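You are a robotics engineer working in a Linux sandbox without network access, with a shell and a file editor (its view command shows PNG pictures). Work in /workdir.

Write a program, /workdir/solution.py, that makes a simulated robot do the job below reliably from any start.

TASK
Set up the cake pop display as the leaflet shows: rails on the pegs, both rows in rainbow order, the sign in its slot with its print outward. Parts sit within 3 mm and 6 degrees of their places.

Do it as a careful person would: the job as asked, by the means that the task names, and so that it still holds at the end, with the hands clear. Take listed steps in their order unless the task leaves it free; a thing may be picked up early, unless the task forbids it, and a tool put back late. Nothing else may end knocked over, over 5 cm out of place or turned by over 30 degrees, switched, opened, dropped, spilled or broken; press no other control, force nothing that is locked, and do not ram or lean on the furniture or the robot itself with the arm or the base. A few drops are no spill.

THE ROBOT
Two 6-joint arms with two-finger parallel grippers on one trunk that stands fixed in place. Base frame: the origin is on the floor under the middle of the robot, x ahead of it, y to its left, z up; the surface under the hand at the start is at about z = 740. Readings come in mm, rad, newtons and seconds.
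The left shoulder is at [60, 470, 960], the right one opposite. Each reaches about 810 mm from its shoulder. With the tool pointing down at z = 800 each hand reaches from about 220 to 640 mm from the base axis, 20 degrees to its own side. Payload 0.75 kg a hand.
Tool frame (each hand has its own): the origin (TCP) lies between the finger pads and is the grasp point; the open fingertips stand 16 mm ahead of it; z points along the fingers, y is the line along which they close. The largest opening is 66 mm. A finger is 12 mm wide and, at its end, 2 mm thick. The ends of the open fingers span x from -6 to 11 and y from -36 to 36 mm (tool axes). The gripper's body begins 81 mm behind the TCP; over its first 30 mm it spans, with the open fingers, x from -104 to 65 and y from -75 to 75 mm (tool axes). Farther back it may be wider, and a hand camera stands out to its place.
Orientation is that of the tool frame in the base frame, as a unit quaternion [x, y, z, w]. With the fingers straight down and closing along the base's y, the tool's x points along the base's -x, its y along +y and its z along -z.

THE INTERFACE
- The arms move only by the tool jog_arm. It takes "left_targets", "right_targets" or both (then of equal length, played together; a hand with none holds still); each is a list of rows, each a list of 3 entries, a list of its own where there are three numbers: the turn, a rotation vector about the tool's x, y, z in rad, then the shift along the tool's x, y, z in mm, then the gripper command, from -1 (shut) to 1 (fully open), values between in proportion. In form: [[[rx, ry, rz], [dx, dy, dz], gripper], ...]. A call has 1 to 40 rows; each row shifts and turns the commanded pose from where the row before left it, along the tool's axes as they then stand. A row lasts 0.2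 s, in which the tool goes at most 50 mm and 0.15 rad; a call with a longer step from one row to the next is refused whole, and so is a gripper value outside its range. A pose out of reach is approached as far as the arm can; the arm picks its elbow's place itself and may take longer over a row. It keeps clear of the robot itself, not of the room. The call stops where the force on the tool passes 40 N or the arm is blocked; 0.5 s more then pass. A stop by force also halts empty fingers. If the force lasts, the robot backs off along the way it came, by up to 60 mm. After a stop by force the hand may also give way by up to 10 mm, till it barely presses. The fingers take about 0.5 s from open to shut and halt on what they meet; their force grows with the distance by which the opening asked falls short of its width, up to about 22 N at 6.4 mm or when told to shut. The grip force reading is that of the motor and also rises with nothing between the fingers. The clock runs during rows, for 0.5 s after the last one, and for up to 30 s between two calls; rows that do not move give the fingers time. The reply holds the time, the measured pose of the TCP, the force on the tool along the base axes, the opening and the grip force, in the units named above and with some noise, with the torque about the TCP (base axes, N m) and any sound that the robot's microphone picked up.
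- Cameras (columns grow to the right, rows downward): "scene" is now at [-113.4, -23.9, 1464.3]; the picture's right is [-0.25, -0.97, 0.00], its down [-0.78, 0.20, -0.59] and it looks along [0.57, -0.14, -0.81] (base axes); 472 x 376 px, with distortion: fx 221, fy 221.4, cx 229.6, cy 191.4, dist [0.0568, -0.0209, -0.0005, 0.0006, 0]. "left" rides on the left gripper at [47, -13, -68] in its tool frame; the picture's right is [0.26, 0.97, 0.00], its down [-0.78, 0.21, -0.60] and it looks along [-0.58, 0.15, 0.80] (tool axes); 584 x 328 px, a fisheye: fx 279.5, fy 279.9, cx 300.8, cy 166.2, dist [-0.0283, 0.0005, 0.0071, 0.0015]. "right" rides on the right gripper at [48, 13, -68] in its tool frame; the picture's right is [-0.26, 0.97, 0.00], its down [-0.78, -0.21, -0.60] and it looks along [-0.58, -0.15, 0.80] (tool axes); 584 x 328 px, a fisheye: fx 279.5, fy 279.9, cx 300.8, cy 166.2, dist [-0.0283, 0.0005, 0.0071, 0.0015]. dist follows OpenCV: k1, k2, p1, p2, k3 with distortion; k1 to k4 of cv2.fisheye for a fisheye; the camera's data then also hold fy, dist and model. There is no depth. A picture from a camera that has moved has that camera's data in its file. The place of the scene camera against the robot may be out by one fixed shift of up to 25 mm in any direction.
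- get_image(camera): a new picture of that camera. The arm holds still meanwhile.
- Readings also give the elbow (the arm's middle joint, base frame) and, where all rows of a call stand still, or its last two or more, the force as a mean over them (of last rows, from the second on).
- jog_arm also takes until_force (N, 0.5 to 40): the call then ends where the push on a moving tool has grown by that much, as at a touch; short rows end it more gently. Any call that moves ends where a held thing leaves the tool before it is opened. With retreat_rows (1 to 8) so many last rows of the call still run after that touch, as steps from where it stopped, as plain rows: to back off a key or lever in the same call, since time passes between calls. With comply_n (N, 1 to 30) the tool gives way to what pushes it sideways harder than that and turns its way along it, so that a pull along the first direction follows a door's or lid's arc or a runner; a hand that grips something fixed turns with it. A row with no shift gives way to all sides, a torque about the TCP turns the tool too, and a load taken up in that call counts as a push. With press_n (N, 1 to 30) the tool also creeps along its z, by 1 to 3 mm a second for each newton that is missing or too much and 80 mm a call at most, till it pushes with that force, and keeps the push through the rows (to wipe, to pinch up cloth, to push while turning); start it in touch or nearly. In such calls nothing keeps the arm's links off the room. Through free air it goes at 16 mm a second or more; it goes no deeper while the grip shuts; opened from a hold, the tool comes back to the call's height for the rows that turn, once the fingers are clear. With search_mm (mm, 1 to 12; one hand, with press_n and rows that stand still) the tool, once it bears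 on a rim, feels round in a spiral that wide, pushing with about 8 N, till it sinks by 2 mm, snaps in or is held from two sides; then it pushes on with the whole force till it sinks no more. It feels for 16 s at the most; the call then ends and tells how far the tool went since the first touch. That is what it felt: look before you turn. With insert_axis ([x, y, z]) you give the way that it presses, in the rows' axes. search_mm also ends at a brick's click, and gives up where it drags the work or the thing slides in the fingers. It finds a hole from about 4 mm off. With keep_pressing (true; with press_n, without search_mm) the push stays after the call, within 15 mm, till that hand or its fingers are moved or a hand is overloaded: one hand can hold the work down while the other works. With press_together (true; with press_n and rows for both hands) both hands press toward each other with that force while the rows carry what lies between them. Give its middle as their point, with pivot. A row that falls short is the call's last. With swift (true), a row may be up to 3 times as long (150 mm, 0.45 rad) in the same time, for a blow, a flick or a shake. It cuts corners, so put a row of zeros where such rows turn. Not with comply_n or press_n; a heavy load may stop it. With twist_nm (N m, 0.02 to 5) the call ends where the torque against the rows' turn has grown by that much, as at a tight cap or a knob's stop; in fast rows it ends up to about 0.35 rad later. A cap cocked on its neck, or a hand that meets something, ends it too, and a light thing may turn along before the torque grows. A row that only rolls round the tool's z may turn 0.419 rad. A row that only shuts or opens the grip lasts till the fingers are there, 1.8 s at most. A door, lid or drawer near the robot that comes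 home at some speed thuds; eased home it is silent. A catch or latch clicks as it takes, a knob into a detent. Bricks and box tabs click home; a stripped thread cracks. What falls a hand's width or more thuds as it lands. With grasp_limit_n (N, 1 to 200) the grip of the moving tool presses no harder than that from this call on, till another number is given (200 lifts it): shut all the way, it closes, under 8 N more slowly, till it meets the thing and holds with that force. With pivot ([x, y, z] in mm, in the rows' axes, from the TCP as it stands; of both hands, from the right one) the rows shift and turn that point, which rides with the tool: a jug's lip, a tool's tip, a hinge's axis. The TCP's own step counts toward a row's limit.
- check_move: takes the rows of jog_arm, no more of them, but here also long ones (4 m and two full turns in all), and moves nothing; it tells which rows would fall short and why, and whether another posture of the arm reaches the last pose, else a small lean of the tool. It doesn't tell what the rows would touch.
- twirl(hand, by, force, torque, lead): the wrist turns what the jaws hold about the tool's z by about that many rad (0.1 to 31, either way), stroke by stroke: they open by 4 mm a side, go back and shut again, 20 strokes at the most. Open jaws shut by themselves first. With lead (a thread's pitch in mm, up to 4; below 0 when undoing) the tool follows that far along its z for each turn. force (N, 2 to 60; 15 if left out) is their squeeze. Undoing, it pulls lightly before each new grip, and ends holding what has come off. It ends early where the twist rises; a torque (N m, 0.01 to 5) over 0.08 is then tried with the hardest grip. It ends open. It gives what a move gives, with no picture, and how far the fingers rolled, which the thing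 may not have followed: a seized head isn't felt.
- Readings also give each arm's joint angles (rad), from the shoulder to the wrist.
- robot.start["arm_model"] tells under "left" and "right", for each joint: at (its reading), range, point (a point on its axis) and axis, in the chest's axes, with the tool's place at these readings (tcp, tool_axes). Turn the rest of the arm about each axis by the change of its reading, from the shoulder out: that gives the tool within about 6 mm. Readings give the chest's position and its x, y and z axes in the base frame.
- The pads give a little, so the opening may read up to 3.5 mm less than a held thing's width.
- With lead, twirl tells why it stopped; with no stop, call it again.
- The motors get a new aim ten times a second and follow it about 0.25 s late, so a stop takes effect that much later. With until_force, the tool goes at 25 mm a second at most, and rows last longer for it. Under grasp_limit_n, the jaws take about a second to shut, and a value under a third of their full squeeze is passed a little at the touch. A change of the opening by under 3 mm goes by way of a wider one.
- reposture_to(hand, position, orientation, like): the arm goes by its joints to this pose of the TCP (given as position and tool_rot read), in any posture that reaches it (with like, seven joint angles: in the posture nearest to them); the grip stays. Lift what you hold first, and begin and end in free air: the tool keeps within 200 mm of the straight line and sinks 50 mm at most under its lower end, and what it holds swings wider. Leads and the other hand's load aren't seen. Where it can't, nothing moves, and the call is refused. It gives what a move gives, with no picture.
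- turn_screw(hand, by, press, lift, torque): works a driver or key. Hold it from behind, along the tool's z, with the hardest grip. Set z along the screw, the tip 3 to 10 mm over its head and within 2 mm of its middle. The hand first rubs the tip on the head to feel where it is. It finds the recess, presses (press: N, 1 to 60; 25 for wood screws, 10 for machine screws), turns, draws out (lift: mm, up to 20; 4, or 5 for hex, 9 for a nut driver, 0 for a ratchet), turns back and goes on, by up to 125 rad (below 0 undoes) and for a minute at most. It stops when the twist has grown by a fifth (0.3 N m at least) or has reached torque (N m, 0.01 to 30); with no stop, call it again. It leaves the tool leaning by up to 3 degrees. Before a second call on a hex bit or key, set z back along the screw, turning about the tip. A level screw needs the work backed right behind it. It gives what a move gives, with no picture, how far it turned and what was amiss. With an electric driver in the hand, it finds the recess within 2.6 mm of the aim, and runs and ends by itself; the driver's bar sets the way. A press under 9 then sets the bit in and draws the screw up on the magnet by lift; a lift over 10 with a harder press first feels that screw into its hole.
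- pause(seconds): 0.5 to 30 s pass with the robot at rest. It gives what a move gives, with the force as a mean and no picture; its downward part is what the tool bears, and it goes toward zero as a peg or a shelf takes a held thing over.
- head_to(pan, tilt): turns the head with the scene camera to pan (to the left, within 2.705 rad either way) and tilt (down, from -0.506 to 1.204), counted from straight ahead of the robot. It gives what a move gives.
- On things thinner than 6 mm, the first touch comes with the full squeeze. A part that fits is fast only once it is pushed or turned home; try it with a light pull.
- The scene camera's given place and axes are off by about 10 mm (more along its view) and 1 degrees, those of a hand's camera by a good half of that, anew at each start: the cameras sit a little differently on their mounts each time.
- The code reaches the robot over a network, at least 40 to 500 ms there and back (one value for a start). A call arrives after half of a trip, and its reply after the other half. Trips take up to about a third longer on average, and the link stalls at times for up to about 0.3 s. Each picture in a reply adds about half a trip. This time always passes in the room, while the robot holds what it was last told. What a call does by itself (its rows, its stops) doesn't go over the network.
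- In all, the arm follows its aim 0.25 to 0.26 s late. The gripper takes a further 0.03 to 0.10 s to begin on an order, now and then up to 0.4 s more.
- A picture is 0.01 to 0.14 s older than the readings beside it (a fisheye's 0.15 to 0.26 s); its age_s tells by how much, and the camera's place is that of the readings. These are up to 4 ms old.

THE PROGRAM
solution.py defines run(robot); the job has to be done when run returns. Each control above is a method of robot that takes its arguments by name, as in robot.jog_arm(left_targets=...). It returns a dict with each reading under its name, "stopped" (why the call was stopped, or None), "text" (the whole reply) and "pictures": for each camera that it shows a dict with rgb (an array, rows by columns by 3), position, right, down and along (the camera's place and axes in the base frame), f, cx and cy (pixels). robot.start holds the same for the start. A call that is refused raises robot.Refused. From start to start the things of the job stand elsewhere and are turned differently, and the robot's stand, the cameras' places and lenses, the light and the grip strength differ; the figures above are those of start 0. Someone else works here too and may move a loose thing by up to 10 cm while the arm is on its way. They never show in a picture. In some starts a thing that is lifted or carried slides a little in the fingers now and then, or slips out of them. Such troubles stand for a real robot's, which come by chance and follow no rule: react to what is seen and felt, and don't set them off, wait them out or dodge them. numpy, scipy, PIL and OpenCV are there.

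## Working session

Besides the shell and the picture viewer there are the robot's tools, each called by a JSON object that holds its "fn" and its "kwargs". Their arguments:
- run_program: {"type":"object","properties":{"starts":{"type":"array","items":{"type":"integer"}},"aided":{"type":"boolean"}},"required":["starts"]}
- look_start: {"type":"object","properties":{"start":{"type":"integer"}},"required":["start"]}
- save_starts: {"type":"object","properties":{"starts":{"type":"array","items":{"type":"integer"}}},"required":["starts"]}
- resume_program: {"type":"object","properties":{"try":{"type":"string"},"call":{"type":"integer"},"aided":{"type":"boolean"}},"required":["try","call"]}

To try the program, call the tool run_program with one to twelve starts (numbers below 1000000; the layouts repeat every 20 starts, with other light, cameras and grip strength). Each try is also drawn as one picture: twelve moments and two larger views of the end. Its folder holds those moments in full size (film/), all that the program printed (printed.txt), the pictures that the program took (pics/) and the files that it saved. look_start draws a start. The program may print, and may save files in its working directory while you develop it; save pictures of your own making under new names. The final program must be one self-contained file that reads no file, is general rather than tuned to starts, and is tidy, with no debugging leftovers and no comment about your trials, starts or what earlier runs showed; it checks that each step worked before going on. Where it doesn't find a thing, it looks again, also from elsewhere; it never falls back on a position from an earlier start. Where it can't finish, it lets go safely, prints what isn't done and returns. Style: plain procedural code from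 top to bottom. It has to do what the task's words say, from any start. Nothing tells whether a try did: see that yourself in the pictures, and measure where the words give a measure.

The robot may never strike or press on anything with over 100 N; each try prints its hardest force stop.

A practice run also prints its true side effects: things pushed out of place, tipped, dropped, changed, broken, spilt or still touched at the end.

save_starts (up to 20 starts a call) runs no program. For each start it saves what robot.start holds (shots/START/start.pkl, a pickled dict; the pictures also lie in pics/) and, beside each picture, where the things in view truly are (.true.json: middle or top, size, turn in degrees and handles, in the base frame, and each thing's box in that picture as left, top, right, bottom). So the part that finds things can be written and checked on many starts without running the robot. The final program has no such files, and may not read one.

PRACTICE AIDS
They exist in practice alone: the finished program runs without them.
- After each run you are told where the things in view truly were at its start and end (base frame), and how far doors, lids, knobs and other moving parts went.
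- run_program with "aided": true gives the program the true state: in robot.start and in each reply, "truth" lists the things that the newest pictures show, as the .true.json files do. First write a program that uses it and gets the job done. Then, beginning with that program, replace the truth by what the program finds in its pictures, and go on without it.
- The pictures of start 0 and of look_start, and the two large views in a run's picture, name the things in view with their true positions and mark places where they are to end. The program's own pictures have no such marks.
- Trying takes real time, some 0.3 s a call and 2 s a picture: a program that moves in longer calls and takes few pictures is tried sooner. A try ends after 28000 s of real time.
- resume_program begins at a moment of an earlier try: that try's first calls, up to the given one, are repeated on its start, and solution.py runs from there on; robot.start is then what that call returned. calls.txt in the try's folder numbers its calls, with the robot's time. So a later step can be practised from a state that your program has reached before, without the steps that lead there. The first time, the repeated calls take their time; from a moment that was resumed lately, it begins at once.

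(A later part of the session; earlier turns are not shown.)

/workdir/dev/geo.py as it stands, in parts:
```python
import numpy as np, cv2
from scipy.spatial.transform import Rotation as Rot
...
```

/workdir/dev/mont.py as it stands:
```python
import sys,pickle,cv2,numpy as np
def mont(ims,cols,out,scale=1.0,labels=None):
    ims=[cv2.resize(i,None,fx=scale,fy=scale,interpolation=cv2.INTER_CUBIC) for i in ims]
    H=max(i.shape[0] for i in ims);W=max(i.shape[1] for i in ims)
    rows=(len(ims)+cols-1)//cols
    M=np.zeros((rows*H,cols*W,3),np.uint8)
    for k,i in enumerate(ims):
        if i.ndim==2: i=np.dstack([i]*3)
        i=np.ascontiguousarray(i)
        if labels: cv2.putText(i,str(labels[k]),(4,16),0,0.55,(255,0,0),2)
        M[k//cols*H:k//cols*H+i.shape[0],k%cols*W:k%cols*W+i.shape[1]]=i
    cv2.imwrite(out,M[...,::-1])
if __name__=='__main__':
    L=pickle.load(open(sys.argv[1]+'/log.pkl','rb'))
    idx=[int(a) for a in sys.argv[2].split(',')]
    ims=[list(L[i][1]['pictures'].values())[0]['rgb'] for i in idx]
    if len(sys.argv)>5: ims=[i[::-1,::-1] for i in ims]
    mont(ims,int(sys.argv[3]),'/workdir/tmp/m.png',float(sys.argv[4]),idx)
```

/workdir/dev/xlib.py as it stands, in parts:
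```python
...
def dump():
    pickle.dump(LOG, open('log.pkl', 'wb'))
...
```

View /workdir/tmp/m.png

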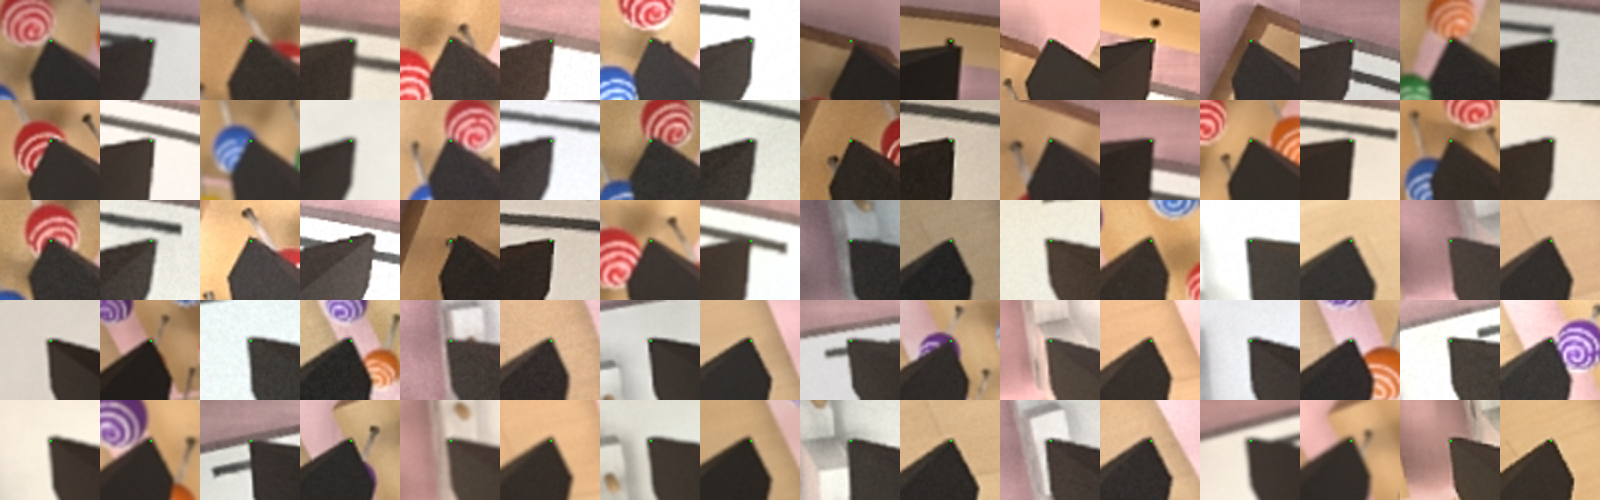

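```bash
mkdir -p /workdir/src && cd /workdir/src && cat > a_head.py <<'E'
"""Sets up the cake pop display: rails, back row, front row, sign.

The program keeps a 3-D model of the parts, of the cameras' mounts and of the
arms' errors. Every picture corrects that model along the edges it predicts.
Lengths are in mm; poses are 4 x 4 matrices.
"""
import itertools

import cv2
import numpy as np


def unit(v):
    v = np.asarray(v, float)
    return v / (np.linalg.norm(v, axis=-1, keepdims=True) + 1e-12)


def pose(shift=(0, 0, 0), turn=(0, 0, 0)):
    T = np.eye(4)
    T[:3, :3] = cv2.Rodrigues(np.array(turn, float))[0]
    T[:3, 3] = shift
    return T


def inv(T):
    return np.linalg.inv(T)


def turn_of(T):
    return Rotation.from_matrix(T[:3, :3]).as_rotvec()


def carry(T, points):
    return np.asarray(points, float) @ T[:3, :3].T + T[:3, 3]


def shifted(T, by):
    return pose(by) @ T


def from_axes(axes, position):
    u, _, vt = np.linalg.svd(np.column_stack(axes))
    T = pose(position)
    T[:3, :3] = u @ vt
    return T


def camera_pose(pic):
    return from_axes([pic["right"], pic["down"], pic["along"]], pic["position"])


def project(pic, P):
    """Pixels of points given in the camera's frame."""
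    k = pic["dist"]
    if pic["model"] == "fisheye":
        r = np.hypot(P[..., 0], P[..., 1]) + 1e-9
        a = np.arctan2(r, P[..., 2])
        s = np.minimum(a * a, 2.0)
        gain = a * (1 + s * (k[0] + s * (k[1] + s * (k[2] + s * k[3])))) / r
        x, y = P[..., 0] * gain, P[..., 1] * gain
    else:
        depth = np.maximum(P[..., 2], 1.0)
        a, b = P[..., 0] / depth, P[..., 1] / depth
        s = np.minimum(a * a + b * b, 3.0)
        gain = 1 + s * (k[0] + s * (k[1] + s * k[4]))
        x = a * gain + 2 * k[2] * a * b + k[3] * (s + 2 * a * a)
        y = b * gain + k[2] * (s + 2 * b * b) + 2 * k[3] * a * b
    return np.stack([pic["f"] * x + pic["cx"], pic["fy"] * y + pic["cy"]], -1)
E
sed -i 's/^import numpy as np/import numpy as np\nfrom scipy.spatial.transform import Rotation/' a_head.py
cat > b_model.py <<'E'


# ---------------------------------------------------------------- the parts

D = dict(hb=18., hl=38., hh=78., x0=-36., x1=16., x2=68., yi=131., yo=153., xp1=-12., xp2=46., yp=142., rp=4., hp=14.,
         xs=-56., ls=56., ws=3.6, pitch=46., hk=29., bx=85., by=50., rh=2.6, dh=1.2, rH=4.8, dH=1.5, rb=14., rs=2., L=89., deep=24.,
         rw=14., rt=25., rl=155.)
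HANDS = ("left", "right")
RAINBOW = {"red": (165, 45, 45), "orange": (200, 100, 40), "yellow": (205, 170, 35),
           "green": (55, 120, 55), "blue": (50, 85, 165), "purple": (105, 55, 130)}
TABLE, PINK, DARK, BLACK = (205, 170, 125), (205, 160, 165), (40, 25, 10), (42, 40, 38)
WOOD = ((200, 163, 118), (135, 98, 70))
WHITE = ((228, 226, 222), (175, 170, 165))
CORNERS = np.array(list(itertools.product((0, 1), repeat=3)))
EDGES = [(i, i + b) for b in (1, 2, 4) for i in range(8) if not i & b]
FACES = np.array([[i for i in range(8) if bool(i & b) == side] for b in (4, 2, 1) for side in (False, True)])


def box(xs, ys, zs, colours):
    """Eight corners, with the colours of the top and of the sides."""
    spans = np.array([sorted(xs), sorted(ys), sorted(zs)], float)
    return spans[np.arange(3), CORNERS], colours


def shapes():
    globals().update(D)
    out = {}
    out["board"] = {"boxes": [box((-160, 160), (-370, 370), (-8, 0), (PINK, (160, 115, 120)))]}
    out["stand"] = {
        "boxes": [box((-72, 72), (-155, 155), (0, hb), WHITE),
                  box((xs - ws, xs + ws), (-ls, ls), (hb - 3, hb + 0.02), ((95, 93, 90),) * 2)]
        + [box(x, (s * yi, s * yo), (hb, h), WHITE) for s in (1, -1) for x, h in (((x0, x1), hl), ((x1, x2), hh))],
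        "rods": [((x, s * yp, h), (x, s * yp, h + hp - rp * 0.8), rp, (180, 140, 100)) for s in (1, -1) for x, h in ((xp1, hl), (xp2, hh))]}
    out["rail"] = {"boxes": [box((-rw, rw), (-rl, rl), (0, rt), WOOD)],
                   "spots": [((0, (2.5 - i) * pitch, rt - dh), rh) for i in range(6)] + [((0, s * yp, rt - dH), rH) for s in (1, -1)]}
    out["block"] = {"boxes": [box((-bx, bx), (-by, by), (0, hk), WOOD)],
                    "spots": [((x, y, hk - dh), rh) for x in (-60, 0, 60) for y in (-30, 30)]}
    out["rest"] = {"boxes": [box((-22, 22), (-66, 66), (0, 16), WOOD)]}
    out["sign"] = {"boxes": [box((-3, 3), (-55, 55), (0, 42), WHITE)]}
    for name, colour in RAINBOW.items():
        out[name] = {"rods": [((0, 0, L), (0, 0, L), rb, colour), ((0, 0, rs), (0, 0, L - rb), rs, (170, 160, 152))]}
    return out


FT = dict(a=9., b=-2., c=21., d=-22., e=4.5, t=2., o=23.)


def finger_boxes(gap, whole):
    """Both fingers in the tool's frame: their tapered ends, or all of them with a margin."""
    cuts = [(16, FT['b'], FT['a'], 0, FT['t']), (-34, FT['d'], FT['c'], FT['e'], FT['o'])]
    if whole:
        cuts = [(17.5, -4, 10.5, -1, 4.5), (-32, -24, 22, 2, 26), (-50, -30, 34, 3, 31), (-62, -28, 32, 4, 31)]
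    boxes = []
    for side in (1, -1):
        for front, back in zip(cuts, cuts[1:]):
            corners = [(cut[1 + i], side * (gap / 2 + cut[3 + j]), cut[0])
                       for i in (0, 1) for j in (0, 1) for cut in (back, front)]
            boxes.append((np.array(corners, float), (BLACK, BLACK)))
    return boxes
E
cat > c_world.py <<'E'


# ---------------------------------------------------------------- the model
# A tree of frames. Each has six error terms (turn, shift) in one covariance.

JOINTS = [0, 1, 3, 4, 5, 6]
FRAMES = {}
ARMS = {}
STATE = {"cov": np.zeros((0, 0))}


def new_terms(sigmas):
    n = len(STATE["cov"])
    terms = slice(n, n + len(sigmas))
    STATE["cov"] = np.pad(STATE["cov"], (0, len(sigmas)))
    STATE["cov"][terms, terms] = np.diag(np.square(sigmas))
    return terms


def set_frame(name, parent, local, sigmas, shape=None):
    """Puts a frame at a pose in its parent and forgets what was known of its error."""
    if name not in FRAMES:
        FRAMES[name] = {"terms": new_terms(np.zeros(6)), "shape": shape or {}}
    frame = FRAMES[name]
    frame.update(parent=parent, local=local)
    STATE["cov"][frame["terms"], :] = 0
    STATE["cov"][:, frame["terms"]] = 0
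    loosen(name, sigmas)


def loosen(name, sigmas):
    terms = FRAMES[name]["terms"]
    STATE["cov"][terms, terms] += np.diag(np.square(sigmas))


def lineage(name):
    while name:
        yield name
        name = FRAMES[name]["parent"]


def where(name):
    T = np.eye(4)
    for link in lineage(name):
        T = FRAMES[link]["local"] @ T
    return T


def correct(change):
    for frame in FRAMES.values():
        d = change[frame["terms"]]
        frame["local"] = frame["local"] @ pose(d[3:], d[:3])
    for hand, arm in ARMS.items():
        arm["errors"] = arm["errors"] + change[arm["terms"]]
        FRAMES[hand]["local"] = true_pose(hand, arm["q"])
E
cat > d_see.py <<'E'


# ---------------------------------------------------------------- seeing

TONES = np.array([[0.22, 0.22, 0.22], [1, -1, 0], [0.5, 0.5, -1]], np.float32)


def solids(names, view):
    """The boxes, rods and holes of the named things, in the camera's frame."""
    boxes, rods, spots = [], [], []
    for owner, name in enumerate(names):
        T = inv(view) @ where(name)
        shape = FRAMES[name]["shape"]
        boxes += [(carry(T, corners), colours, owner) for corners, colours in shape.get("boxes", ())]
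        rods += [(carry(T, a), carry(T, b), r, colour, owner) for a, b, r, colour in shape.get("rods", ())]
        spots += [(carry(T, centre), T[:3, :3], r, owner) for centre, r in shape.get("spots", ())]
    return boxes, rods, spots


def cast(scene, rays):
    """Depth, colour and owner of what each ray from the camera meets first."""
    boxes, rods, spots = scene
    depth = np.full(len(rays), 5000.0)
    colour = np.tile(np.array(TABLE, float), (len(rays), 1))
    who = np.full(len(rays), -1)
    for corners, (top, side), owner in boxes:
        quads = corners[FACES]
        normals = np.cross(quads[:, 3] - quads[:, 0], quads[:, 2] - quads[:, 1])
        normals *= np.sign(((quads.mean(1) - corners.mean(0)) * normals).sum(1))[:, None]
        slope = normals @ rays.T + 1e-9
        reach = (normals * quads.mean(1)).sum(1)[:, None] / slope
        enter = np.where(slope < 0, reach, 0).max(0)
        hit = (enter < np.where(slope > 0, reach, 1e9).min(0)) & (enter < depth) & (enter > 0)
        depth[hit], who[hit] = enter[hit], owner
        colour[hit] = np.where((reach[5, hit] == enter[hit])[:, None], top, side)
    for centre, axes, r, owner in spots:
        reach = (centre @ axes[:, 2]) / (rays @ axes[:, 2] + 1e-9)
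        inside = reach * (reach - 2 * (rays @ centre)) + centre @ centre < r * r
        colour[inside & (who == owner)] = DARK
    for a, b, r, tint, owner in rods:
        axis = b - a
        ra, rb = rays @ a, rays @ axis
        s = np.clip((ra * rb - a @ axis) / (axis @ axis - rb * rb + 1e-9), 0, 1)
        along = ra + s * rb
        inside = r * r - (a @ a + s * (2 * a @ axis + s * (axis @ axis)) - along * along)
        reach = along - np.sqrt(np.maximum(inside, 0))
        hit = (inside > 0) & (reach < depth) & (reach > 0)
        depth[hit], colour[hit], who[hit] = reach[hit], tint, owner
    return depth, colour, who


def contours(scene):
    """Points on all edges and outlines, each with the step to its neighbour and its owner."""
    boxes, rods, spots = scene
    lines = [(c[i], c[j], owner) for c, _, owner in boxes for i, j in EDGES]
    rings = [(centre, axes[:, 0] * r, axes[:, 1] * r, owner) for centre, axes, r, owner in spots]
    for a, b, r, _, owner in rods:
        is_ball = np.array_equal(a, b)
        side = unit(np.cross(a, (0, 1, 0) if is_ball else b - a)) * r
        if not is_ball:
            lines += [(a + side, b + side, owner), (a - side, b - side, owner)]
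        for centre in (a,) if is_ball else (a, b):
            shrink = max(1 - r * r / (centre @ centre), 0.01)
            across = side * shrink ** 0.5
            rings.append((centre * shrink, across, np.cross(unit(centre), across), owner))
    points, steps, owners = [], [], []
    for a, b, owner in lines:
        n = int(np.linalg.norm(b - a) / 2) + 1
        points.append(a + np.outer((np.arange(n) + 0.5) / n, b - a))
        steps.append(np.tile((b - a) / n, (n, 1)))
        owners += [owner] * n
    for centre, u, v, owner in rings:
        n = 12 if u @ u < 40 else 40
        angle = np.arange(n) * 2 * np.pi / n
        points.append(centre + np.outer(np.cos(angle), u) + np.outer(np.sin(angle), v))
        steps.append(5 * unit(np.outer(-np.sin(angle), u) + np.outer(np.cos(angle), v)))
        owners += [owner] * n
    return np.vstack(points), np.vstack(steps), np.array(owners)


def in_picture(pic, uv, margin):
    rows, cols = pic["rgb"].shape[:2]
    inside = np.all((uv > margin) & (uv < np.array([cols, rows]) - 1 - margin), -1)
    if pic["model"] == "fisheye":
        inside &= np.hypot(uv[..., 0] - pic["cx"], uv[..., 1] - pic["cy"]) < 1.04 * pic["f"] - margin
    return inside


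def expected_edges(pic, view, names, screens):
    """The visible edge points of the named things, and the change of colour across each."""
    P, steps, owner = contours(solids(names, view))
    uv = project(pic, P)
    tangent = (project(pic, P + 0.1 * steps) - uv) * 10
    spacing = 6 if pic["model"] == "fisheye" else 2.5
    keep = in_picture(pic, uv, 3) & (P[:, 2] > 10)
    keep &= np.arange(len(P)) * 0.618034 % 1 < np.linalg.norm(tangent, axis=1) / spacing
    P, uv, owner, tangent = P[keep], uv[keep], owner[keep], unit(tangent[keep])
    normal = tangent[:, ::-1] * (1, -1)
    flow = np.stack([project(pic, P + 0.1 * e) - uv for e in np.eye(3)], -1) * 10
    aside = np.einsum("nij,nj->ni", np.linalg.pinv(flow), normal)
    rays = unit(np.vstack([P, P + aside, P - aside]))
    depth, colour, who = (np.split(v, 3) for v in cast(solids(names + screens, view), rays))
    step = (colour[1] - colour[2]) @ TONES.T
    keep = (depth[0] > np.linalg.norm(P, axis=1) - 3) & (np.linalg.norm(step, axis=1) > 15)
    keep &= ((who[1] == owner) | (who[2] == owner)) & (np.maximum(who[1], who[2]) < len(names))
    edges = {"P": P, "uv": uv, "owner": owner, "normal": normal, "flow": flow,
             "step": step / (np.square(step).sum(1, keepdims=True) + 1e-9)}
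    return {key: value[keep] for key, value in edges.items()}


def pixel_jacobian(edges, camera, names):
    """How each edge point moves in the picture with each error term."""
    J = np.zeros((len(edges["P"]), 2, len(STATE["cov"])))
    to_camera = inv(where(camera))
    chains = [set(lineage(name)) for name in names]
    mount = set(lineage(camera))
    for link in mount.union(*chains):
        sign = np.array([(link in chain) - (link in mount) for chain in chains])[edges["owner"]]
        rows = np.nonzero(sign)[0]
        T = to_camera @ where(link)
        flow = edges["flow"][rows] * sign[rows, None, None]
        lever = (edges["P"][rows] - T[:3, 3])[:, None]
        part = np.concatenate([np.cross(lever, flow) @ T[:3, :3], flow @ T[:3, :3]], -1)
        if link in ARMS:
            J[rows, :, ARMS[link]["terms"]] = part @ error_jacobian(link)
        else:
            J[rows, :, FRAMES[link]["terms"]] = part
    return J


def sample(image, uv):
    uv = uv.astype(np.float32)
    return cv2.remap(image, uv[..., 0], uv[..., 1], cv2.INTER_LINEAR, borderMode=cv2.BORDER_REPLICATE)


def search(tones, edges, J):
    """Coarse alignment: tries many likely errors and narrows down on those that fit best."""
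    some = slice(None, None, len(J) // 350 + 1)
    uv, normal, step = (edges[key][some] for key in ("uv", "normal", "step"))
    values, vectors = np.linalg.eigh(STATE["cov"])
    root = vectors * np.sqrt(np.maximum(values, 0))
    moves = J[some].reshape(-1, len(root)) @ root
    modes = np.linalg.eigh(moves.T @ moves)[1][:, -9:]
    moves = (moves @ modes).T
    rng = np.random.default_rng(0)
    best, spread = np.zeros((1, 9)), np.ones(9)
    size = np.sqrt(np.square(moves).sum(1) / len(uv)) + 1e-6
    for blur in (12, 8, 8, 5, 5, 3, 3, 2):
        if blur > max(0.8 * np.linalg.norm(size), 3):
            continue
        tries = np.vstack([best, best[rng.integers(len(best), size=500)] + rng.normal(size=(500, 9)) * spread])
        at = uv + (tries @ moves).reshape(len(tries), -1, 2)
        soft = cv2.GaussianBlur(tones, (0, 0), 0.55 * blur)
        match = np.einsum("tnc,nc->tn", sample(soft, at + blur * normal) - sample(soft, at - blur * normal), step)
        score = np.clip(match, -0.3, 0.8).mean(1) - 0.002 * np.square(tries).sum(1)
        best = tries[np.argsort(-score)[:25]]
        spread = np.minimum(0.4 * blur / size, 0.5)
    return root @ modes @ best[:3].mean(0)


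def refine(tones, edges, J, moved, widths):
    """Fine alignment on the nearest edges of the right colours. Gives change, covariance and hits."""
    offsets = np.arange(-12, 12.1, 0.5)
    normal = edges["normal"][:, None]
    at = edges["uv"][:, None] + offsets[:, None] * normal
    strip = sum(sample(tones, at + k * normal[..., ::-1] * (1, -1)) for k in (-1, 0, 1)) / 3
    level = np.einsum("noc,nc->no", strip, edges["step"])
    slope = level[:, 4:] - level[:, :-4]
    before, mid, after = slope[:, :-2], slope[:, 1:-1], slope[:, 2:]
    strength = np.where((mid > before) & (mid >= after) & (mid > 0.12), np.minimum(mid, 0.6), 0)
    place = offsets[3:-3] + 0.25 * np.clip((after - before) / (abs(2 * mid - before - after) + 1e-9), -1, 1)
    H = np.einsum("ni,nik->nk", edges["normal"], J)
    prior, change, rows = STATE["cov"], np.zeros_like(moved), np.arange(len(H))
    for width in widths:
        guess = H @ change
        pick = (strength / (1 + np.square((place - guess[:, None]) / (1.5 * width)))).argmax(1)
        found = place[rows, pick]
        weight = strength[rows, pick] / (1 + np.square((found - guess) / width)) ** 2
        cov = np.linalg.solve(np.eye(len(prior)) + prior @ (H.T * weight) @ H, prior)
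        change = cov @ (H.T @ (weight * (found + H @ moved))) - moved
    hits = (strength[rows, pick] > 0) & (abs(found - H @ change) < 1.3)
    edges["found"], edges["weight"] = found, weight  #DEV
    return change, (cov + cov.T) / 2, hits


def align(pic, camera, names, screens):
    """Corrects the model with a picture. Gives, by thing, the edge points found and expected."""
    tones = cv2.GaussianBlur(pic["rgb"].astype(np.float32), (0, 0), 0.7) @ TONES.T
    moved = np.zeros(len(STATE["cov"]))
    searched = False
    for turn in range(4):
        edges = expected_edges(pic, where(camera), names, screens)
        if len(edges["P"]) < 12:
            return {name: (0, 0) for name in names}
        J = pixel_jacobian(edges, camera, names)
        doubt = np.sqrt(((J @ STATE["cov"]) * J).sum((1, 2)))
        if turn == 0 and np.percentile(doubt, 70) > 3:
            change, searched = search(tones, edges, J), True
        else:
            widths = (5, 3.5, 2.5, 1.7, 1.2) if turn == searched else (2, 1.3, 1, 1)
            change, cov, hits = refine(tones, edges, J, moved, widths)
        correct(change)
        moved += change
        if turn > searched and abs(J @ change).max() < 2:
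            break
    STATE["cov"] = cov
    STATE["shown"] = (edges["uv"] + J @ change, hits, edges, J)  #DEV
    return {name: (int(hits[edges["owner"] == k].sum()), int((edges["owner"] == k).sum()))
            for k, name in enumerate(names)}
E
cd ../dev; cat > v.py <<'E'
import sys,pickle,json,os,time,glob,copy
os.environ['OPENBLAS_NUM_THREADS']='1'
for f in sorted(glob.glob('/workdir/src/*.py')): exec(compile(open(f).read(),f,'exec'))
from mont import mont
np.set_printoptions(precision=2,suppress=True,linewidth=200)
def load(run,s=None):
    return pickle.load(open(glob.glob(f'/workdir/runs/{run:03d}_*'+('' if s is None else f'start{s}'))[0]+'/log.pkl','rb'))
def pic_of(e): return list(e[1]['pictures'].values())[0]
def shot(s): return pickle.load(open(f'/workdir/shots/{s}/start.pkl','rb'))
def rpose(r,h):
    T=pose(r[h+'_position']);T[:3,:3]=Rotation.from_quat(r[h+'_tool_rot']).as_matrix();return T
def reset():
    FRAMES.clear();ARMS.clear();STATE.clear();STATE['cov']=np.zeros((0,0))
def overlay(pic,s=2,shown=None,flip=True):
    im=cv2.resize(pic['rgb'],None,fx=s,fy=s,interpolation=cv2.INTER_CUBIC)
    uv,h=(shown or STATE['shown'])[:2]
    for u,k in zip(uv,h): cv2.circle(im,tuple(np.round(((u+.5)*s-.5)*16).astype(int).tolist()),16,(0,255,0) if k else (255,0,0),-1,cv2.LINE_8,4)
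    return np.ascontiguousarray(im[::-1,::-1]) if flip and pic['model']=='fisheye' else im
E
cat > t_fing.py <<'E'
from v import *
def calib(p,h,Tr,gap=66):
    set_frame(h,None,Tr,np.zeros(6))
    set_frame(h+' cam',h,inv(Tr)@camera_pose(p),[.012,.012,.012,4,4,9])
    set_frame(h+' fingers',h,np.eye(4),np.zeros(6))
    FRAMES[h+' fingers']['shape']={'boxes':finger_boxes(gap,False)}
    return align(p,h+' cam',[h+' fingers'],[])
if __name__=='__main__':
  ims=[];Q=[]
  for s in range(20):
    d=shot(s)
    for h in HANDS:
        reset();p=d['pictures'][h];t0=time.time()
        q=calib(p,h,rpose(d,h))[h+' fingers'];Q.append(q[0]/q[1])
        ims.append(overlay(p,1))
  print(np.array(Q),time.time()-t0)
  mont(ims[:12],3,'../tmp/m.png')
E
python3 t_fing.py
```

```text
[0.43 0.35 0.47 0.47 0.46 0.49 0.46 0.5  0.44 0.5  0.49 0.48 0.47 0.44 0.43 0.45 0.47 0.43 0.4  0.48 0.41 0.47 0.55 0.42 0.48 0.48 0.46 0.41 0.47 0.44 0.41 0.35 0.47 0.53 0.52 0.48 0.42 0.45 0.45
 0.5 ] 0.07849335670471191
```

View /workdir/tmp/m.png

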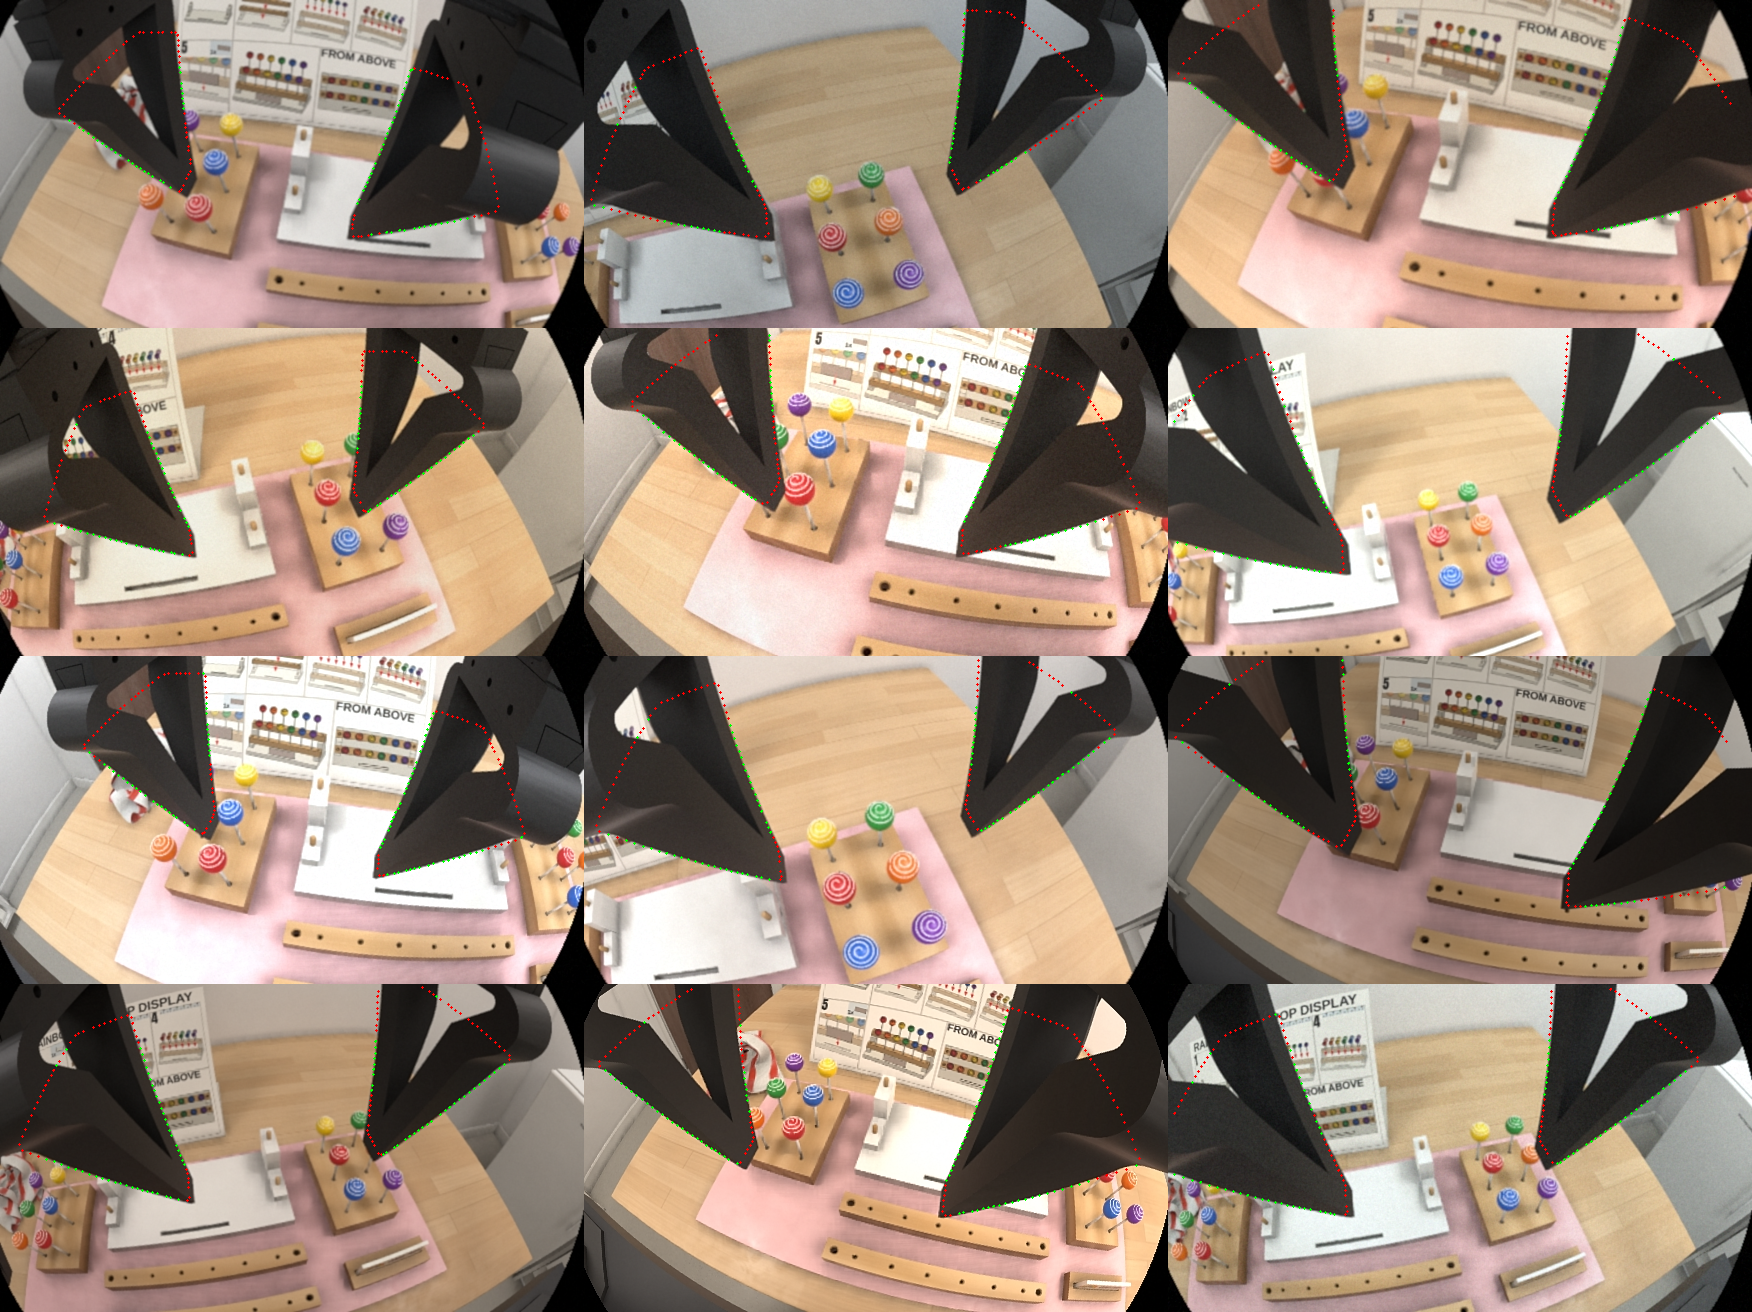

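```bash
cd /workdir/src && python3 - <<'E'
s=open('b_model.py').read()
i=s.index('FT = dict')
s=s[:i]+'''FT = dict(a=9.01, b=-2.02, c=18.03, d=-17.04, e=3.5, t=2.01, o=17.5, i=0.01)
FINGER_HULL = [(17.5, -4, 10.5, -1, 4.5), (-32, -24, 22, 2, 26), (-50, -30, 34, 3, 31), (-62, -28, 32, 4, 31)]


def fingers(gap, cuts):
    """Both fingers in the tool's frame, from cross-sections: z, two x, two y counted from the pad."""
    boxes = []
    for side in (1, -1):
        for front, back in zip(cuts, cuts[1:]):
            corners = [(cut[1 + i], side * (gap / 2 + cut[3 + j]), cut[0])
                       for i in (0, 1) for j in (0, 1) for cut in (back, front)]
            boxes.append((np.array(corners, float), (BLACK, BLACK)))
    return {"boxes": boxes}
'''
open('b_model.py','w').write(s)
s=open('d_see.py').read()
s=s.replace('hits, edges, J)  #DEV','hits, edges, J, change, moved)  #DEV')
open('d_see.py','w').write(s)
E
cd ../dev; cat >> v.py <<'E'
def dim_terms(cam,names,Dd,keys,rebuild,prior):
    """normal equations for dimensions after marginalising the state"""
    from scipy.spatial import cKDTree
    _,hits,e,J,change,moved=STATE['shown']
    view=where(cam)
    P0=contours(solids(names,view))[0]
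    correct(-change); Pb=contours(solids(names,where(cam)))[0]; correct(change)
    idx=cKDTree(Pb).query(e['P'])[1]
    G=[]
    for k in keys:
        Dd[k]+=1e-4;rebuild();P1=contours(solids(names,view))[0];Dd[k]-=1e-4
        G.append(np.einsum('ni,nij,nj->n',e['normal'],e['flow'],(P1-P0)[idx]*1e4))
    rebuild()
    G=np.array(G).T;H=np.einsum('ni,nik->nk',e['normal'],J);w=e['weight']
    y=e['found']+H@(moved-change)
    C=np.linalg.solve(np.eye(len(prior))+prior@(H.T*w)@H,prior)
    B=(G.T*w)@H
    return (G.T*w)@G-B@C@B.T,(G.T*w)@y-B@C@((H.T*w)@y)
E
cat > t_fing.py <<'E'
from v import *
def cuts(): return [(16,FT['b'],FT['a'],FT['i'],FT['t']),(-22,FT['d'],FT['c'],FT['e'],FT['o'])]
def calib(p,h,Tr,gap=66):
    set_frame(h,None,Tr,np.zeros(6))
    set_frame(h+' cam',h,inv(Tr)@camera_pose(p),[.012,.012,.012,4,4,9])
    set_frame(h+' tips',h,np.eye(4),np.zeros(6),fingers(gap,cuts()))
    set_frame(h+' fingers',h,np.eye(4),np.zeros(6),fingers(gap,[(-20,-20,21,0,21)]+FINGER_HULL[1:]))
    STATE['prior']=STATE['cov'].copy()
    return align(p,h+' cam',[h+' tips'],[h+' fingers'])[h+' tips']
if __name__=='__main__':
 keys=[k for k in FT]
 for it in range(7):
  ims=[];Q=[];A=0;b=0;M=[]
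  for s in range(20):
    d=shot(s)
    for h in HANDS:
        reset();p=d['pictures'][h]
        q=calib(p,h,rpose(d,h));Q.append(q[0]/q[1]);M.append(STATE['shown'][5][6:12])
        ims.append(overlay(p,2)[150:550,250:950])
        a_,b_=dim_terms(h+' cam',[h+' tips'],FT,keys,lambda:FRAMES[h+' tips'].update(shape=fingers(66,cuts())),STATE['prior']);A=A+a_;b=b+b_
  A=A+np.eye(len(keys)); A[-1,-1]+=1e5
  x=np.linalg.solve(A,b)
  for k,v in zip(keys,x):FT[k]+=v
  print(np.mean(Q).round(2),np.min(Q).round(2),{k:round(float(v),2) for k,v in FT.items()})
 M=np.array(M)*[57,57,57,1,1,1];print(M[::2].mean(0),M[1::2].mean(0),M.std(0),np.array(Q))
 mont([ims[i] for i in np.argsort(Q)[[0,1,2,20]]],2,'../tmp/m.png')
E
python3 t_fing.py
```

```text
Traceback (most recent call last):
  File "/workdir/dev/t_fing.py", line 20, in <module>
    a_,b_=dim_terms(h+' cam',[h+' tips'],FT,keys,lambda:FRAMES[h+' tips'].update(shape=fingers(66,cuts())),STATE['prior']);A=A+a_;b=b+b_
          ~~~~~~~~~^^^^^^^^^^^^^^^^^^^^^^^^^^^^^^^^^^^^^^^^^^^^^^^^^^^^^^^^^^^^^^^^^^^^^^^^^^^^^^^^^^^^^^^^^^^^^^^^^^^^^^^
  File "/workdir/dev/v.py", line 30, in dim_terms
    G.append(np.einsum('ni,nij,nj->n',e['normal'],e['flow'],(P1-P0)[idx]*1e4))
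                                                             ~~^~~
ValueError: operands could not be broadcast together with shapes (300,3) (298,3) 
```

View /workdir/tmp/m.png

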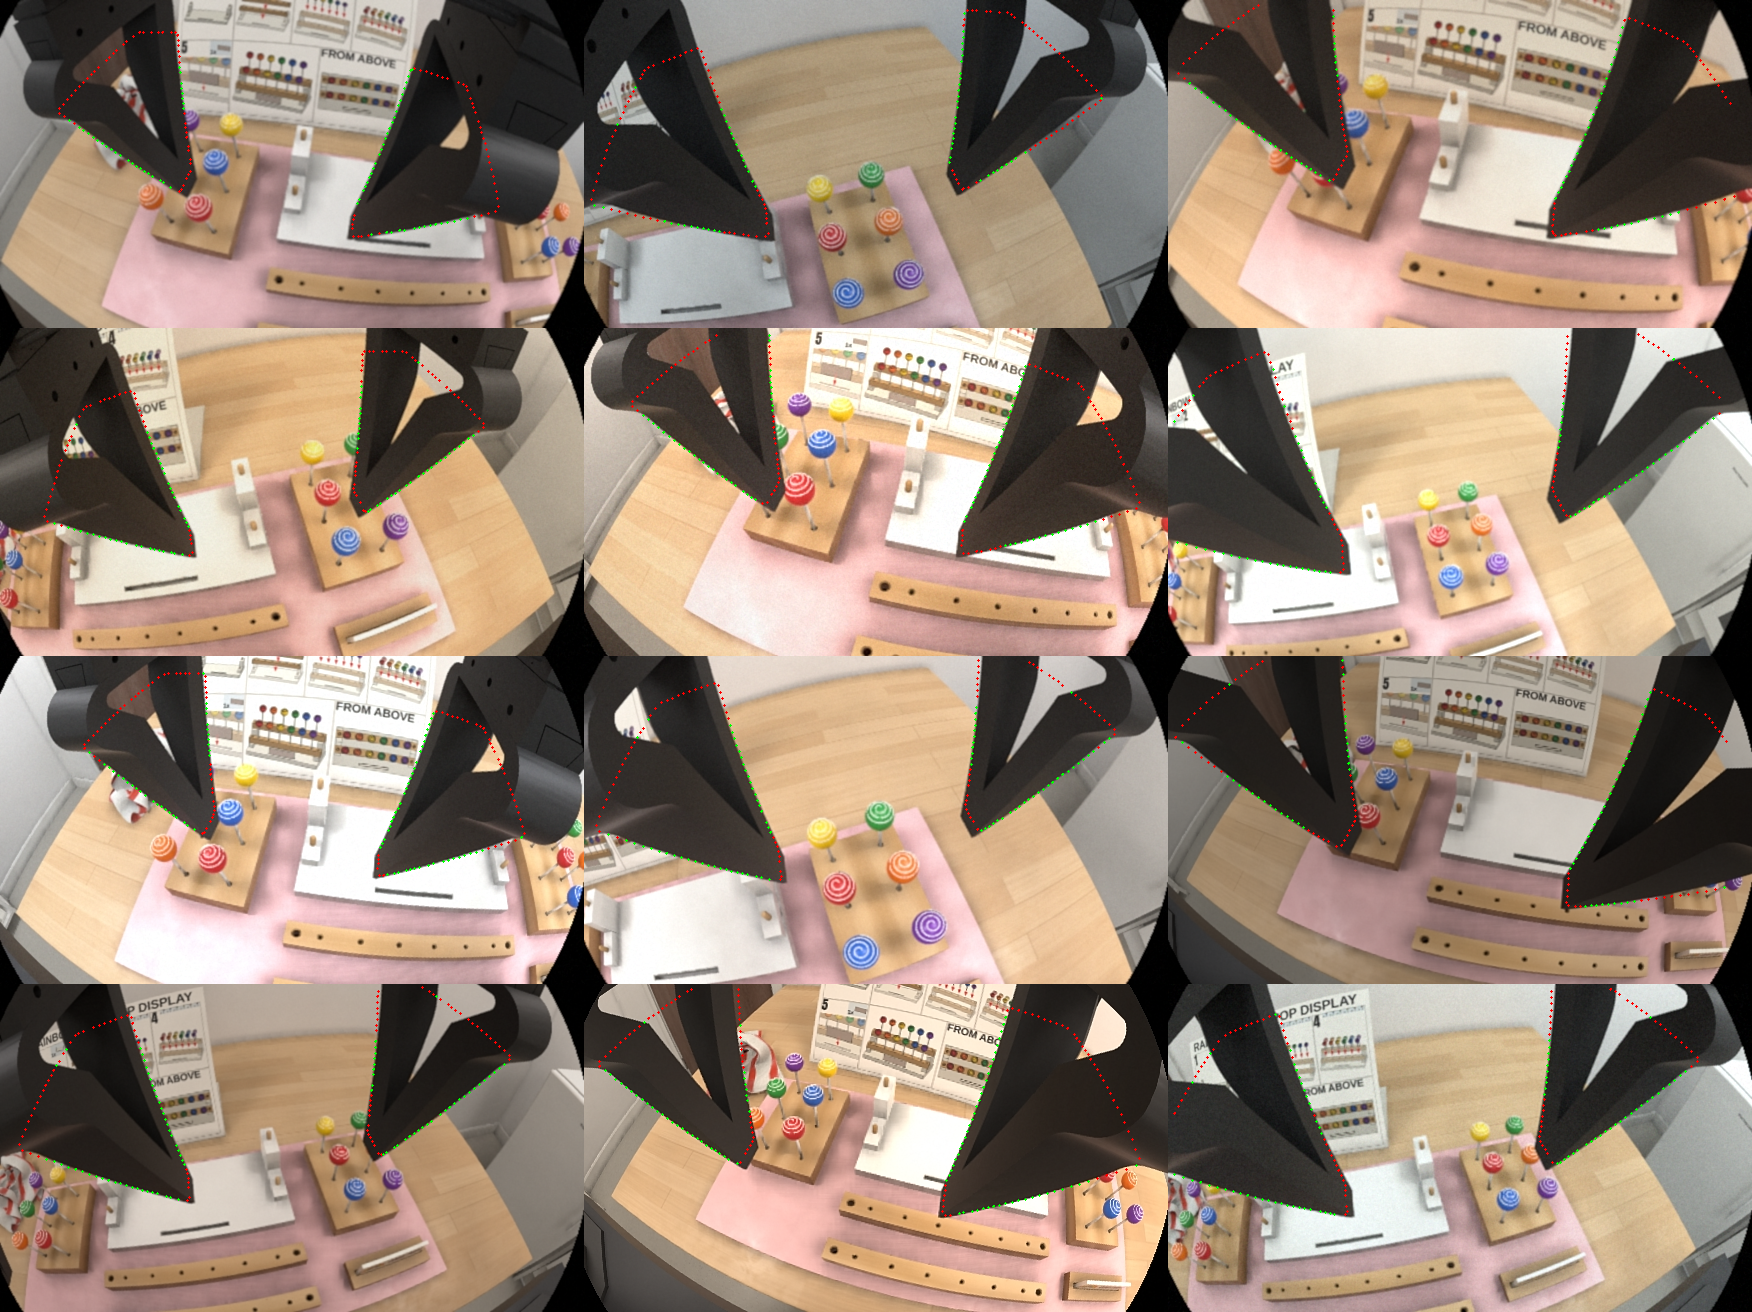

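```bash
cd /workdir/src && sed -i 's|n = int(np.linalg.norm(b - a) / 2) + 1|n = int(np.linalg.norm(b - a) * 0.4973) + 1|' d_see.py && sed -i 's/a=9.01, b=-2.02/a=8.01, b=-0.52/; s/t=2.01/t=1.2/' b_model.py && cd ../dev && python3 t_fing.py
```

```text
0.7 0.56 {'a': 8.28, 'b': -1.41, 'c': 16.5, 'd': -15.53, 'e': 3.72, 't': 1.65, 'o': 17.38, 'i': 0.01}
0.96 0.89 {'a': 8.18, 'b': -1.72, 'c': 16.02, 'd': -14.88, 'e': 3.44, 't': 1.53, 'o': 17.35, 'i': 0.01}
0.97 0.89 {'a': 8.15, 'b': -1.81, 'c': 15.93, 'd': -14.8, 'e': 3.37, 't': 1.42, 'o': 17.35, 'i': 0.01}
0.97 0.87 {'a': 8.14, 'b': -1.84, 'c': 15.9, 'd': -14.8, 'e': 3.35, 't': 1.36, 'o': 17.36, 'i': 0.01}
0.97 0.87 {'a': 8.13, 'b': -1.85, 'c': 15.88, 'd': -14.8, 'e': 3.35, 't': 1.33, 'o': 17.37, 'i': 0.01}
0.97 0.87 {'a': 8.13, 'b': -1.86, 'c': 15.87, 'd': -14.82, 'e': 3.35, 't': 1.32, 'o': 17.38, 'i': 0.01}
0.97 0.87 {'a': 8.12, 'b': -1.87, 'c': 15.86, 'd': -14.82, 'e': 3.35, 't': 1.31, 'o': 17.38, 'i': 0.01}
[-0.    0.02 -0.07 -0.42 -0.12 -0.25] [ 0.02 -0.04  0.24 -0.81  0.38 -0.65] [0.16 0.21 0.35 3.42 3.62 8.06] [0.96 1.   0.92 0.96 0.95 1.   0.94 1.   0.94 0.98 0.98 0.98 0.92 0.98 0.98 0.98 1.   0.9  0.87 1.   0.92 1.   0.93 0.98 0.99 1.   0.99 0.94 1.   0.98 0.93 0.98 0.98 1.   0.93 1.   1.   0.96 0.94
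 1.  ]
```

```bash
cd /workdir/src && python3 - <<'E'
s=open('b_model.py').read()
import re
s=re.sub(r"FT = dict.*\n","FINGER_END = [(16, -1.9, 8.1, 0, 1.3), (-22, -14.8, 15.9, 3.35, 17.4)]\n",s)
s=re.sub(r"FINGER_HULL = .*\n","FINGER_HULL = [(17, -2.7, 9, -0.8, 3.5), (-30, -19, 19, 3, 23), (-48, -28, 33, 3, 30), (-64, -28, 32, 4, 30)]\n",s)
open('b_model.py','w').write(s)
E
cd ../dev; cat >> v.py <<'E'
def calib0(p,h,Tr,gap=66):
    reset()
    set_frame(h,None,Tr,np.zeros(6))
    set_frame(h+' cam',h,inv(Tr)@camera_pose(p),[.012,.012,.012,4,4,9])
    set_frame(h+' tips',h,np.eye(4),np.zeros(6),fingers(gap,FINGER_END))
    set_frame(h+' fingers',h,np.eye(4),np.zeros(6),fingers(gap,[(-20,-20,21,0,21)]+FINGER_HULL[1:]))
    align(p,h+' cam',[h+' tips'],[h+' fingers'])
    return FRAMES[h+' cam']['local']
def truth0(s): return json.load(open(f'/workdir/shots/{s%20}/pics/000_scene.true.json'))['things']
def layout_T(s):
    A=np.array([x['centre'][:2] for x in truth0(1)]);B=np.array([x['centre'][:2] for x in truth0(s)])
    k=[0,1,2,9,10,11,12,13,14,15];A=A[k];B=B[k]
    a=A-A.mean(0);b=B-B.mean(0);th=np.arctan2((a[:,0]*b[:,1]-a[:,1]*b[:,0]).sum(),(a*b).sum())
    return pose([*B.mean(0),0],[0,0,th])@pose([*-A.mean(0),0])
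E
cat > t_dims.py <<'E'
from v import *
KIND={}
def world(s):
    T=layout_T(s);sh=shapes();sg=[0,0,.002,.5,.5,0.1]
    for n,k,x,y in [('board','board',421,-30),('stand','stand',489,-30),('r1','rail',363,-30),('r2','rail',295,-30),('bl','block',468,230),('br','block',468,-290),('rest','rest',311,-302)]:
        set_frame(n,None,T@pose([x,y,748]),sg,sh[k]);KIND[n]=k
    set_frame('sign','rest',pose([0,0,5]),[0,.03,.005,.5,.5,0],sh['sign']);KIND['sign']='sign'
    for i,x in enumerate(truth0(1)):
        if 'pop' in x['name']:
            c=x['name'].split()[0];b='bl' if x['centre'][1]>0 else 'br'
            set_frame(c+b,b,pose([x['centre'][0]-468,30*np.sign(x['centre'][1]-(230 if b=='bl' else -290)),5]),[.03,.03,0,.4,.4,.1],sh[c]);KIND[c+b]=c
def rebuild():
    sh=shapes()
    for n,k in KIND.items():FRAMES[n]['shape']=sh[k]
def items():
    out=[]
    for run,s in [(3,0),(5,1),(5,7),(5,9)]:
        L=load(run,s);M={h:calib0(L[0][1]['pictures'][h],h,rpose(L[0][1],h)) for h in HANDS}
        for i,e in enumerate(L):
            if e[0][0]=='pic' and e[0][1]!='scene' and i>13: h=e[0][1];out.append((s,i,h,pic_of(e),L[i-1][1],M[h]))
    for s in range(20):
        d=shot(s)
        for h in HANDS: out.append((s,0,h,d['pictures'][h],d,calib0(d['pictures'][h],h,rpose(d,h))))
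    return out
if __name__=='__main__':
 I=items();keys=[k for k in D if k not in('deep',)]
 for it in range(4):
  ims=[];Q=[];A=0;b=0;R=[];tt=0
  for s,i,h,p,r,M in I:
    reset();world(s);Tr=rpose(r,h)
    set_frame(h,None,Tr,[.04,.04,.04,7,7,7]);set_frame('cam',h,M,np.zeros(6));set_frame('f',h,np.eye(4),np.zeros(6),fingers(66,FINGER_HULL))
    prior=STATE['cov'].copy();t0=time.time()
    q=np.array(list(align(p,'cam',list(KIND),['f']).values())).sum(0);Q.append(q[0]/q[1]);tt+=time.time()-t0
    ims.append(overlay(p,1.6));R.append((s,i,h,Tr,where(h),r[h+'_joint angles'],Q[-1]))
    if Q[-1]>.45:
        a_,b_=dim_terms('cam',list(KIND),D,keys,rebuild,prior);A=A+a_;b=b+b_
  x=np.linalg.solve(A+np.eye(len(keys))*.3,b)
  for k,v in zip(keys,x):D[k]+=v
  print(np.mean(Q).round(2),np.sort(Q)[:8],tt/len(I),{k:round(float(v),2) for k,v in D.items()})
 pickle.dump(R,open('../tmp/poses.pkl','wb'))
 o=np.argsort(Q)[[0,1,2,10,40,70]]
 mont([ims[i] for i in o],2,'../tmp/m.png',1,[(I[i][:3],round(Q[i],2)) for i in o])
E
python3 t_dims.py
```

```text
0.81 [0.62 0.67 0.67 0.67 0.68 0.69 0.69 0.7 ] 0.285771350750978 {'hb': 18.1, 'hl': 35.86, 'hh': 77.03, 'x0': -35.42, 'x1': 16.32, 'x2': 68.83, 'yi': 130.82, 'yo': 152.7, 'xp1': -11.84, 'xp2': 46.19, 'yp': 141.96, 'rp': 3.81, 'hp': 14.44, 'xs': -56.25, 'ls': 55.89, 'ws': 3.4, 'pitch': 46.01, 'hk': 28.03, 'bx': 85.72, 'by': 51.94, 'rh': 2.46, 'dh': 0.87, 'rH': 4.42, 'dH': 1.33, 'rb': 14.06, 'rs': 2.07, 'L': 89.76, 'deep': 24.0, 'rw': 13.91, 'rt': 25.44, 'rl': 154.91}
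0.86 [0.67 0.71 0.71 0.72 0.73 0.74 0.74 0.75] 0.28018606394186785 {'hb': 18.04, 'hl': 34.35, 'hh': 76.19, 'x0': -35.02, 'x1': 16.53, 'x2': 69.38, 'yi': 130.96, 'yo': 152.72, 'xp1': -11.64, 'xp2': 46.38, 'yp': 142.03, 'rp': 3.74, 'hp': 14.82, 'xs': -56.34, 'ls': 55.72, 'ws': 3.33, 'pitch': 46.04, 'hk': 27.68, 'bx': 86.04, 'by': 52.93, 'rh': 2.42, 'dh': 0.9, 'rH': 4.32, 'dH': 1.18, 'rb': 14.11, 'rs': 2.07, 'L': 89.81, 'deep': 24.0, 'rw': 13.9, 'rt': 25.27, 'rl': 154.92}
0.87 [0.73 0.73 0.74 0.74 0.74 0.76 0.76 0.77] 0.287810659956658 {'hb': 17.95, 'hl': 33.79, 'hh': 75.88, 'x0': -34.87, 'x1': 16.59, 'x2': 69.57, 'yi': 131.03, 'yo': 152.74, 'xp1': -11.58, 'xp2': 46.43, 'yp': 142.03, 'rp': 3.72, 'hp': 14.97, 'xs': -56.36, 'ls': 55.7, 'ws': 3.31, 'pitch': 46.03, 'hk': 27.75, 'bx': 86.14, 'by': 53.3, 'rh': 2.41, 'dh': 0.93, 'rH': 4.28, 'dH': 1.16, 'rb': 14.14, 'rs': 2.07, 'L': 89.75, 'deep': 24.0, 'rw': 13.9, 'rt': 25.18, 'rl': 154.84}
0.88 [0.74 0.75 0.75 0.76 0.76 0.76 0.77 0.77] 0.28490833030349905 {'hb': 17.89, 'hl': 33.59, 'hh': 75.77, 'x0': -34.83, 'x1': 16.59, 'x2': 69.62, 'yi': 131.07, 'yo': 152.74, 'xp1': -11.59, 'xp2': 46.4, 'yp': 142.01, 'rp': 3.71, 'hp': 15.02, 'xs': -56.37, 'ls': 55.69, 'ws': 3.3, 'pitch': 46.02, 'hk': 27.86, 'bx': 86.23, 'by': 53.5, 'rh': 2.4, 'dh': 0.96, 'rH': 4.27, 'dH': 1.16, 'rb': 14.16, 'rs': 2.07, 'L': 89.65, 'deep': 24.0, 'rw': 13.9, 'rt': 25.13, 'rl': 154.8}
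```

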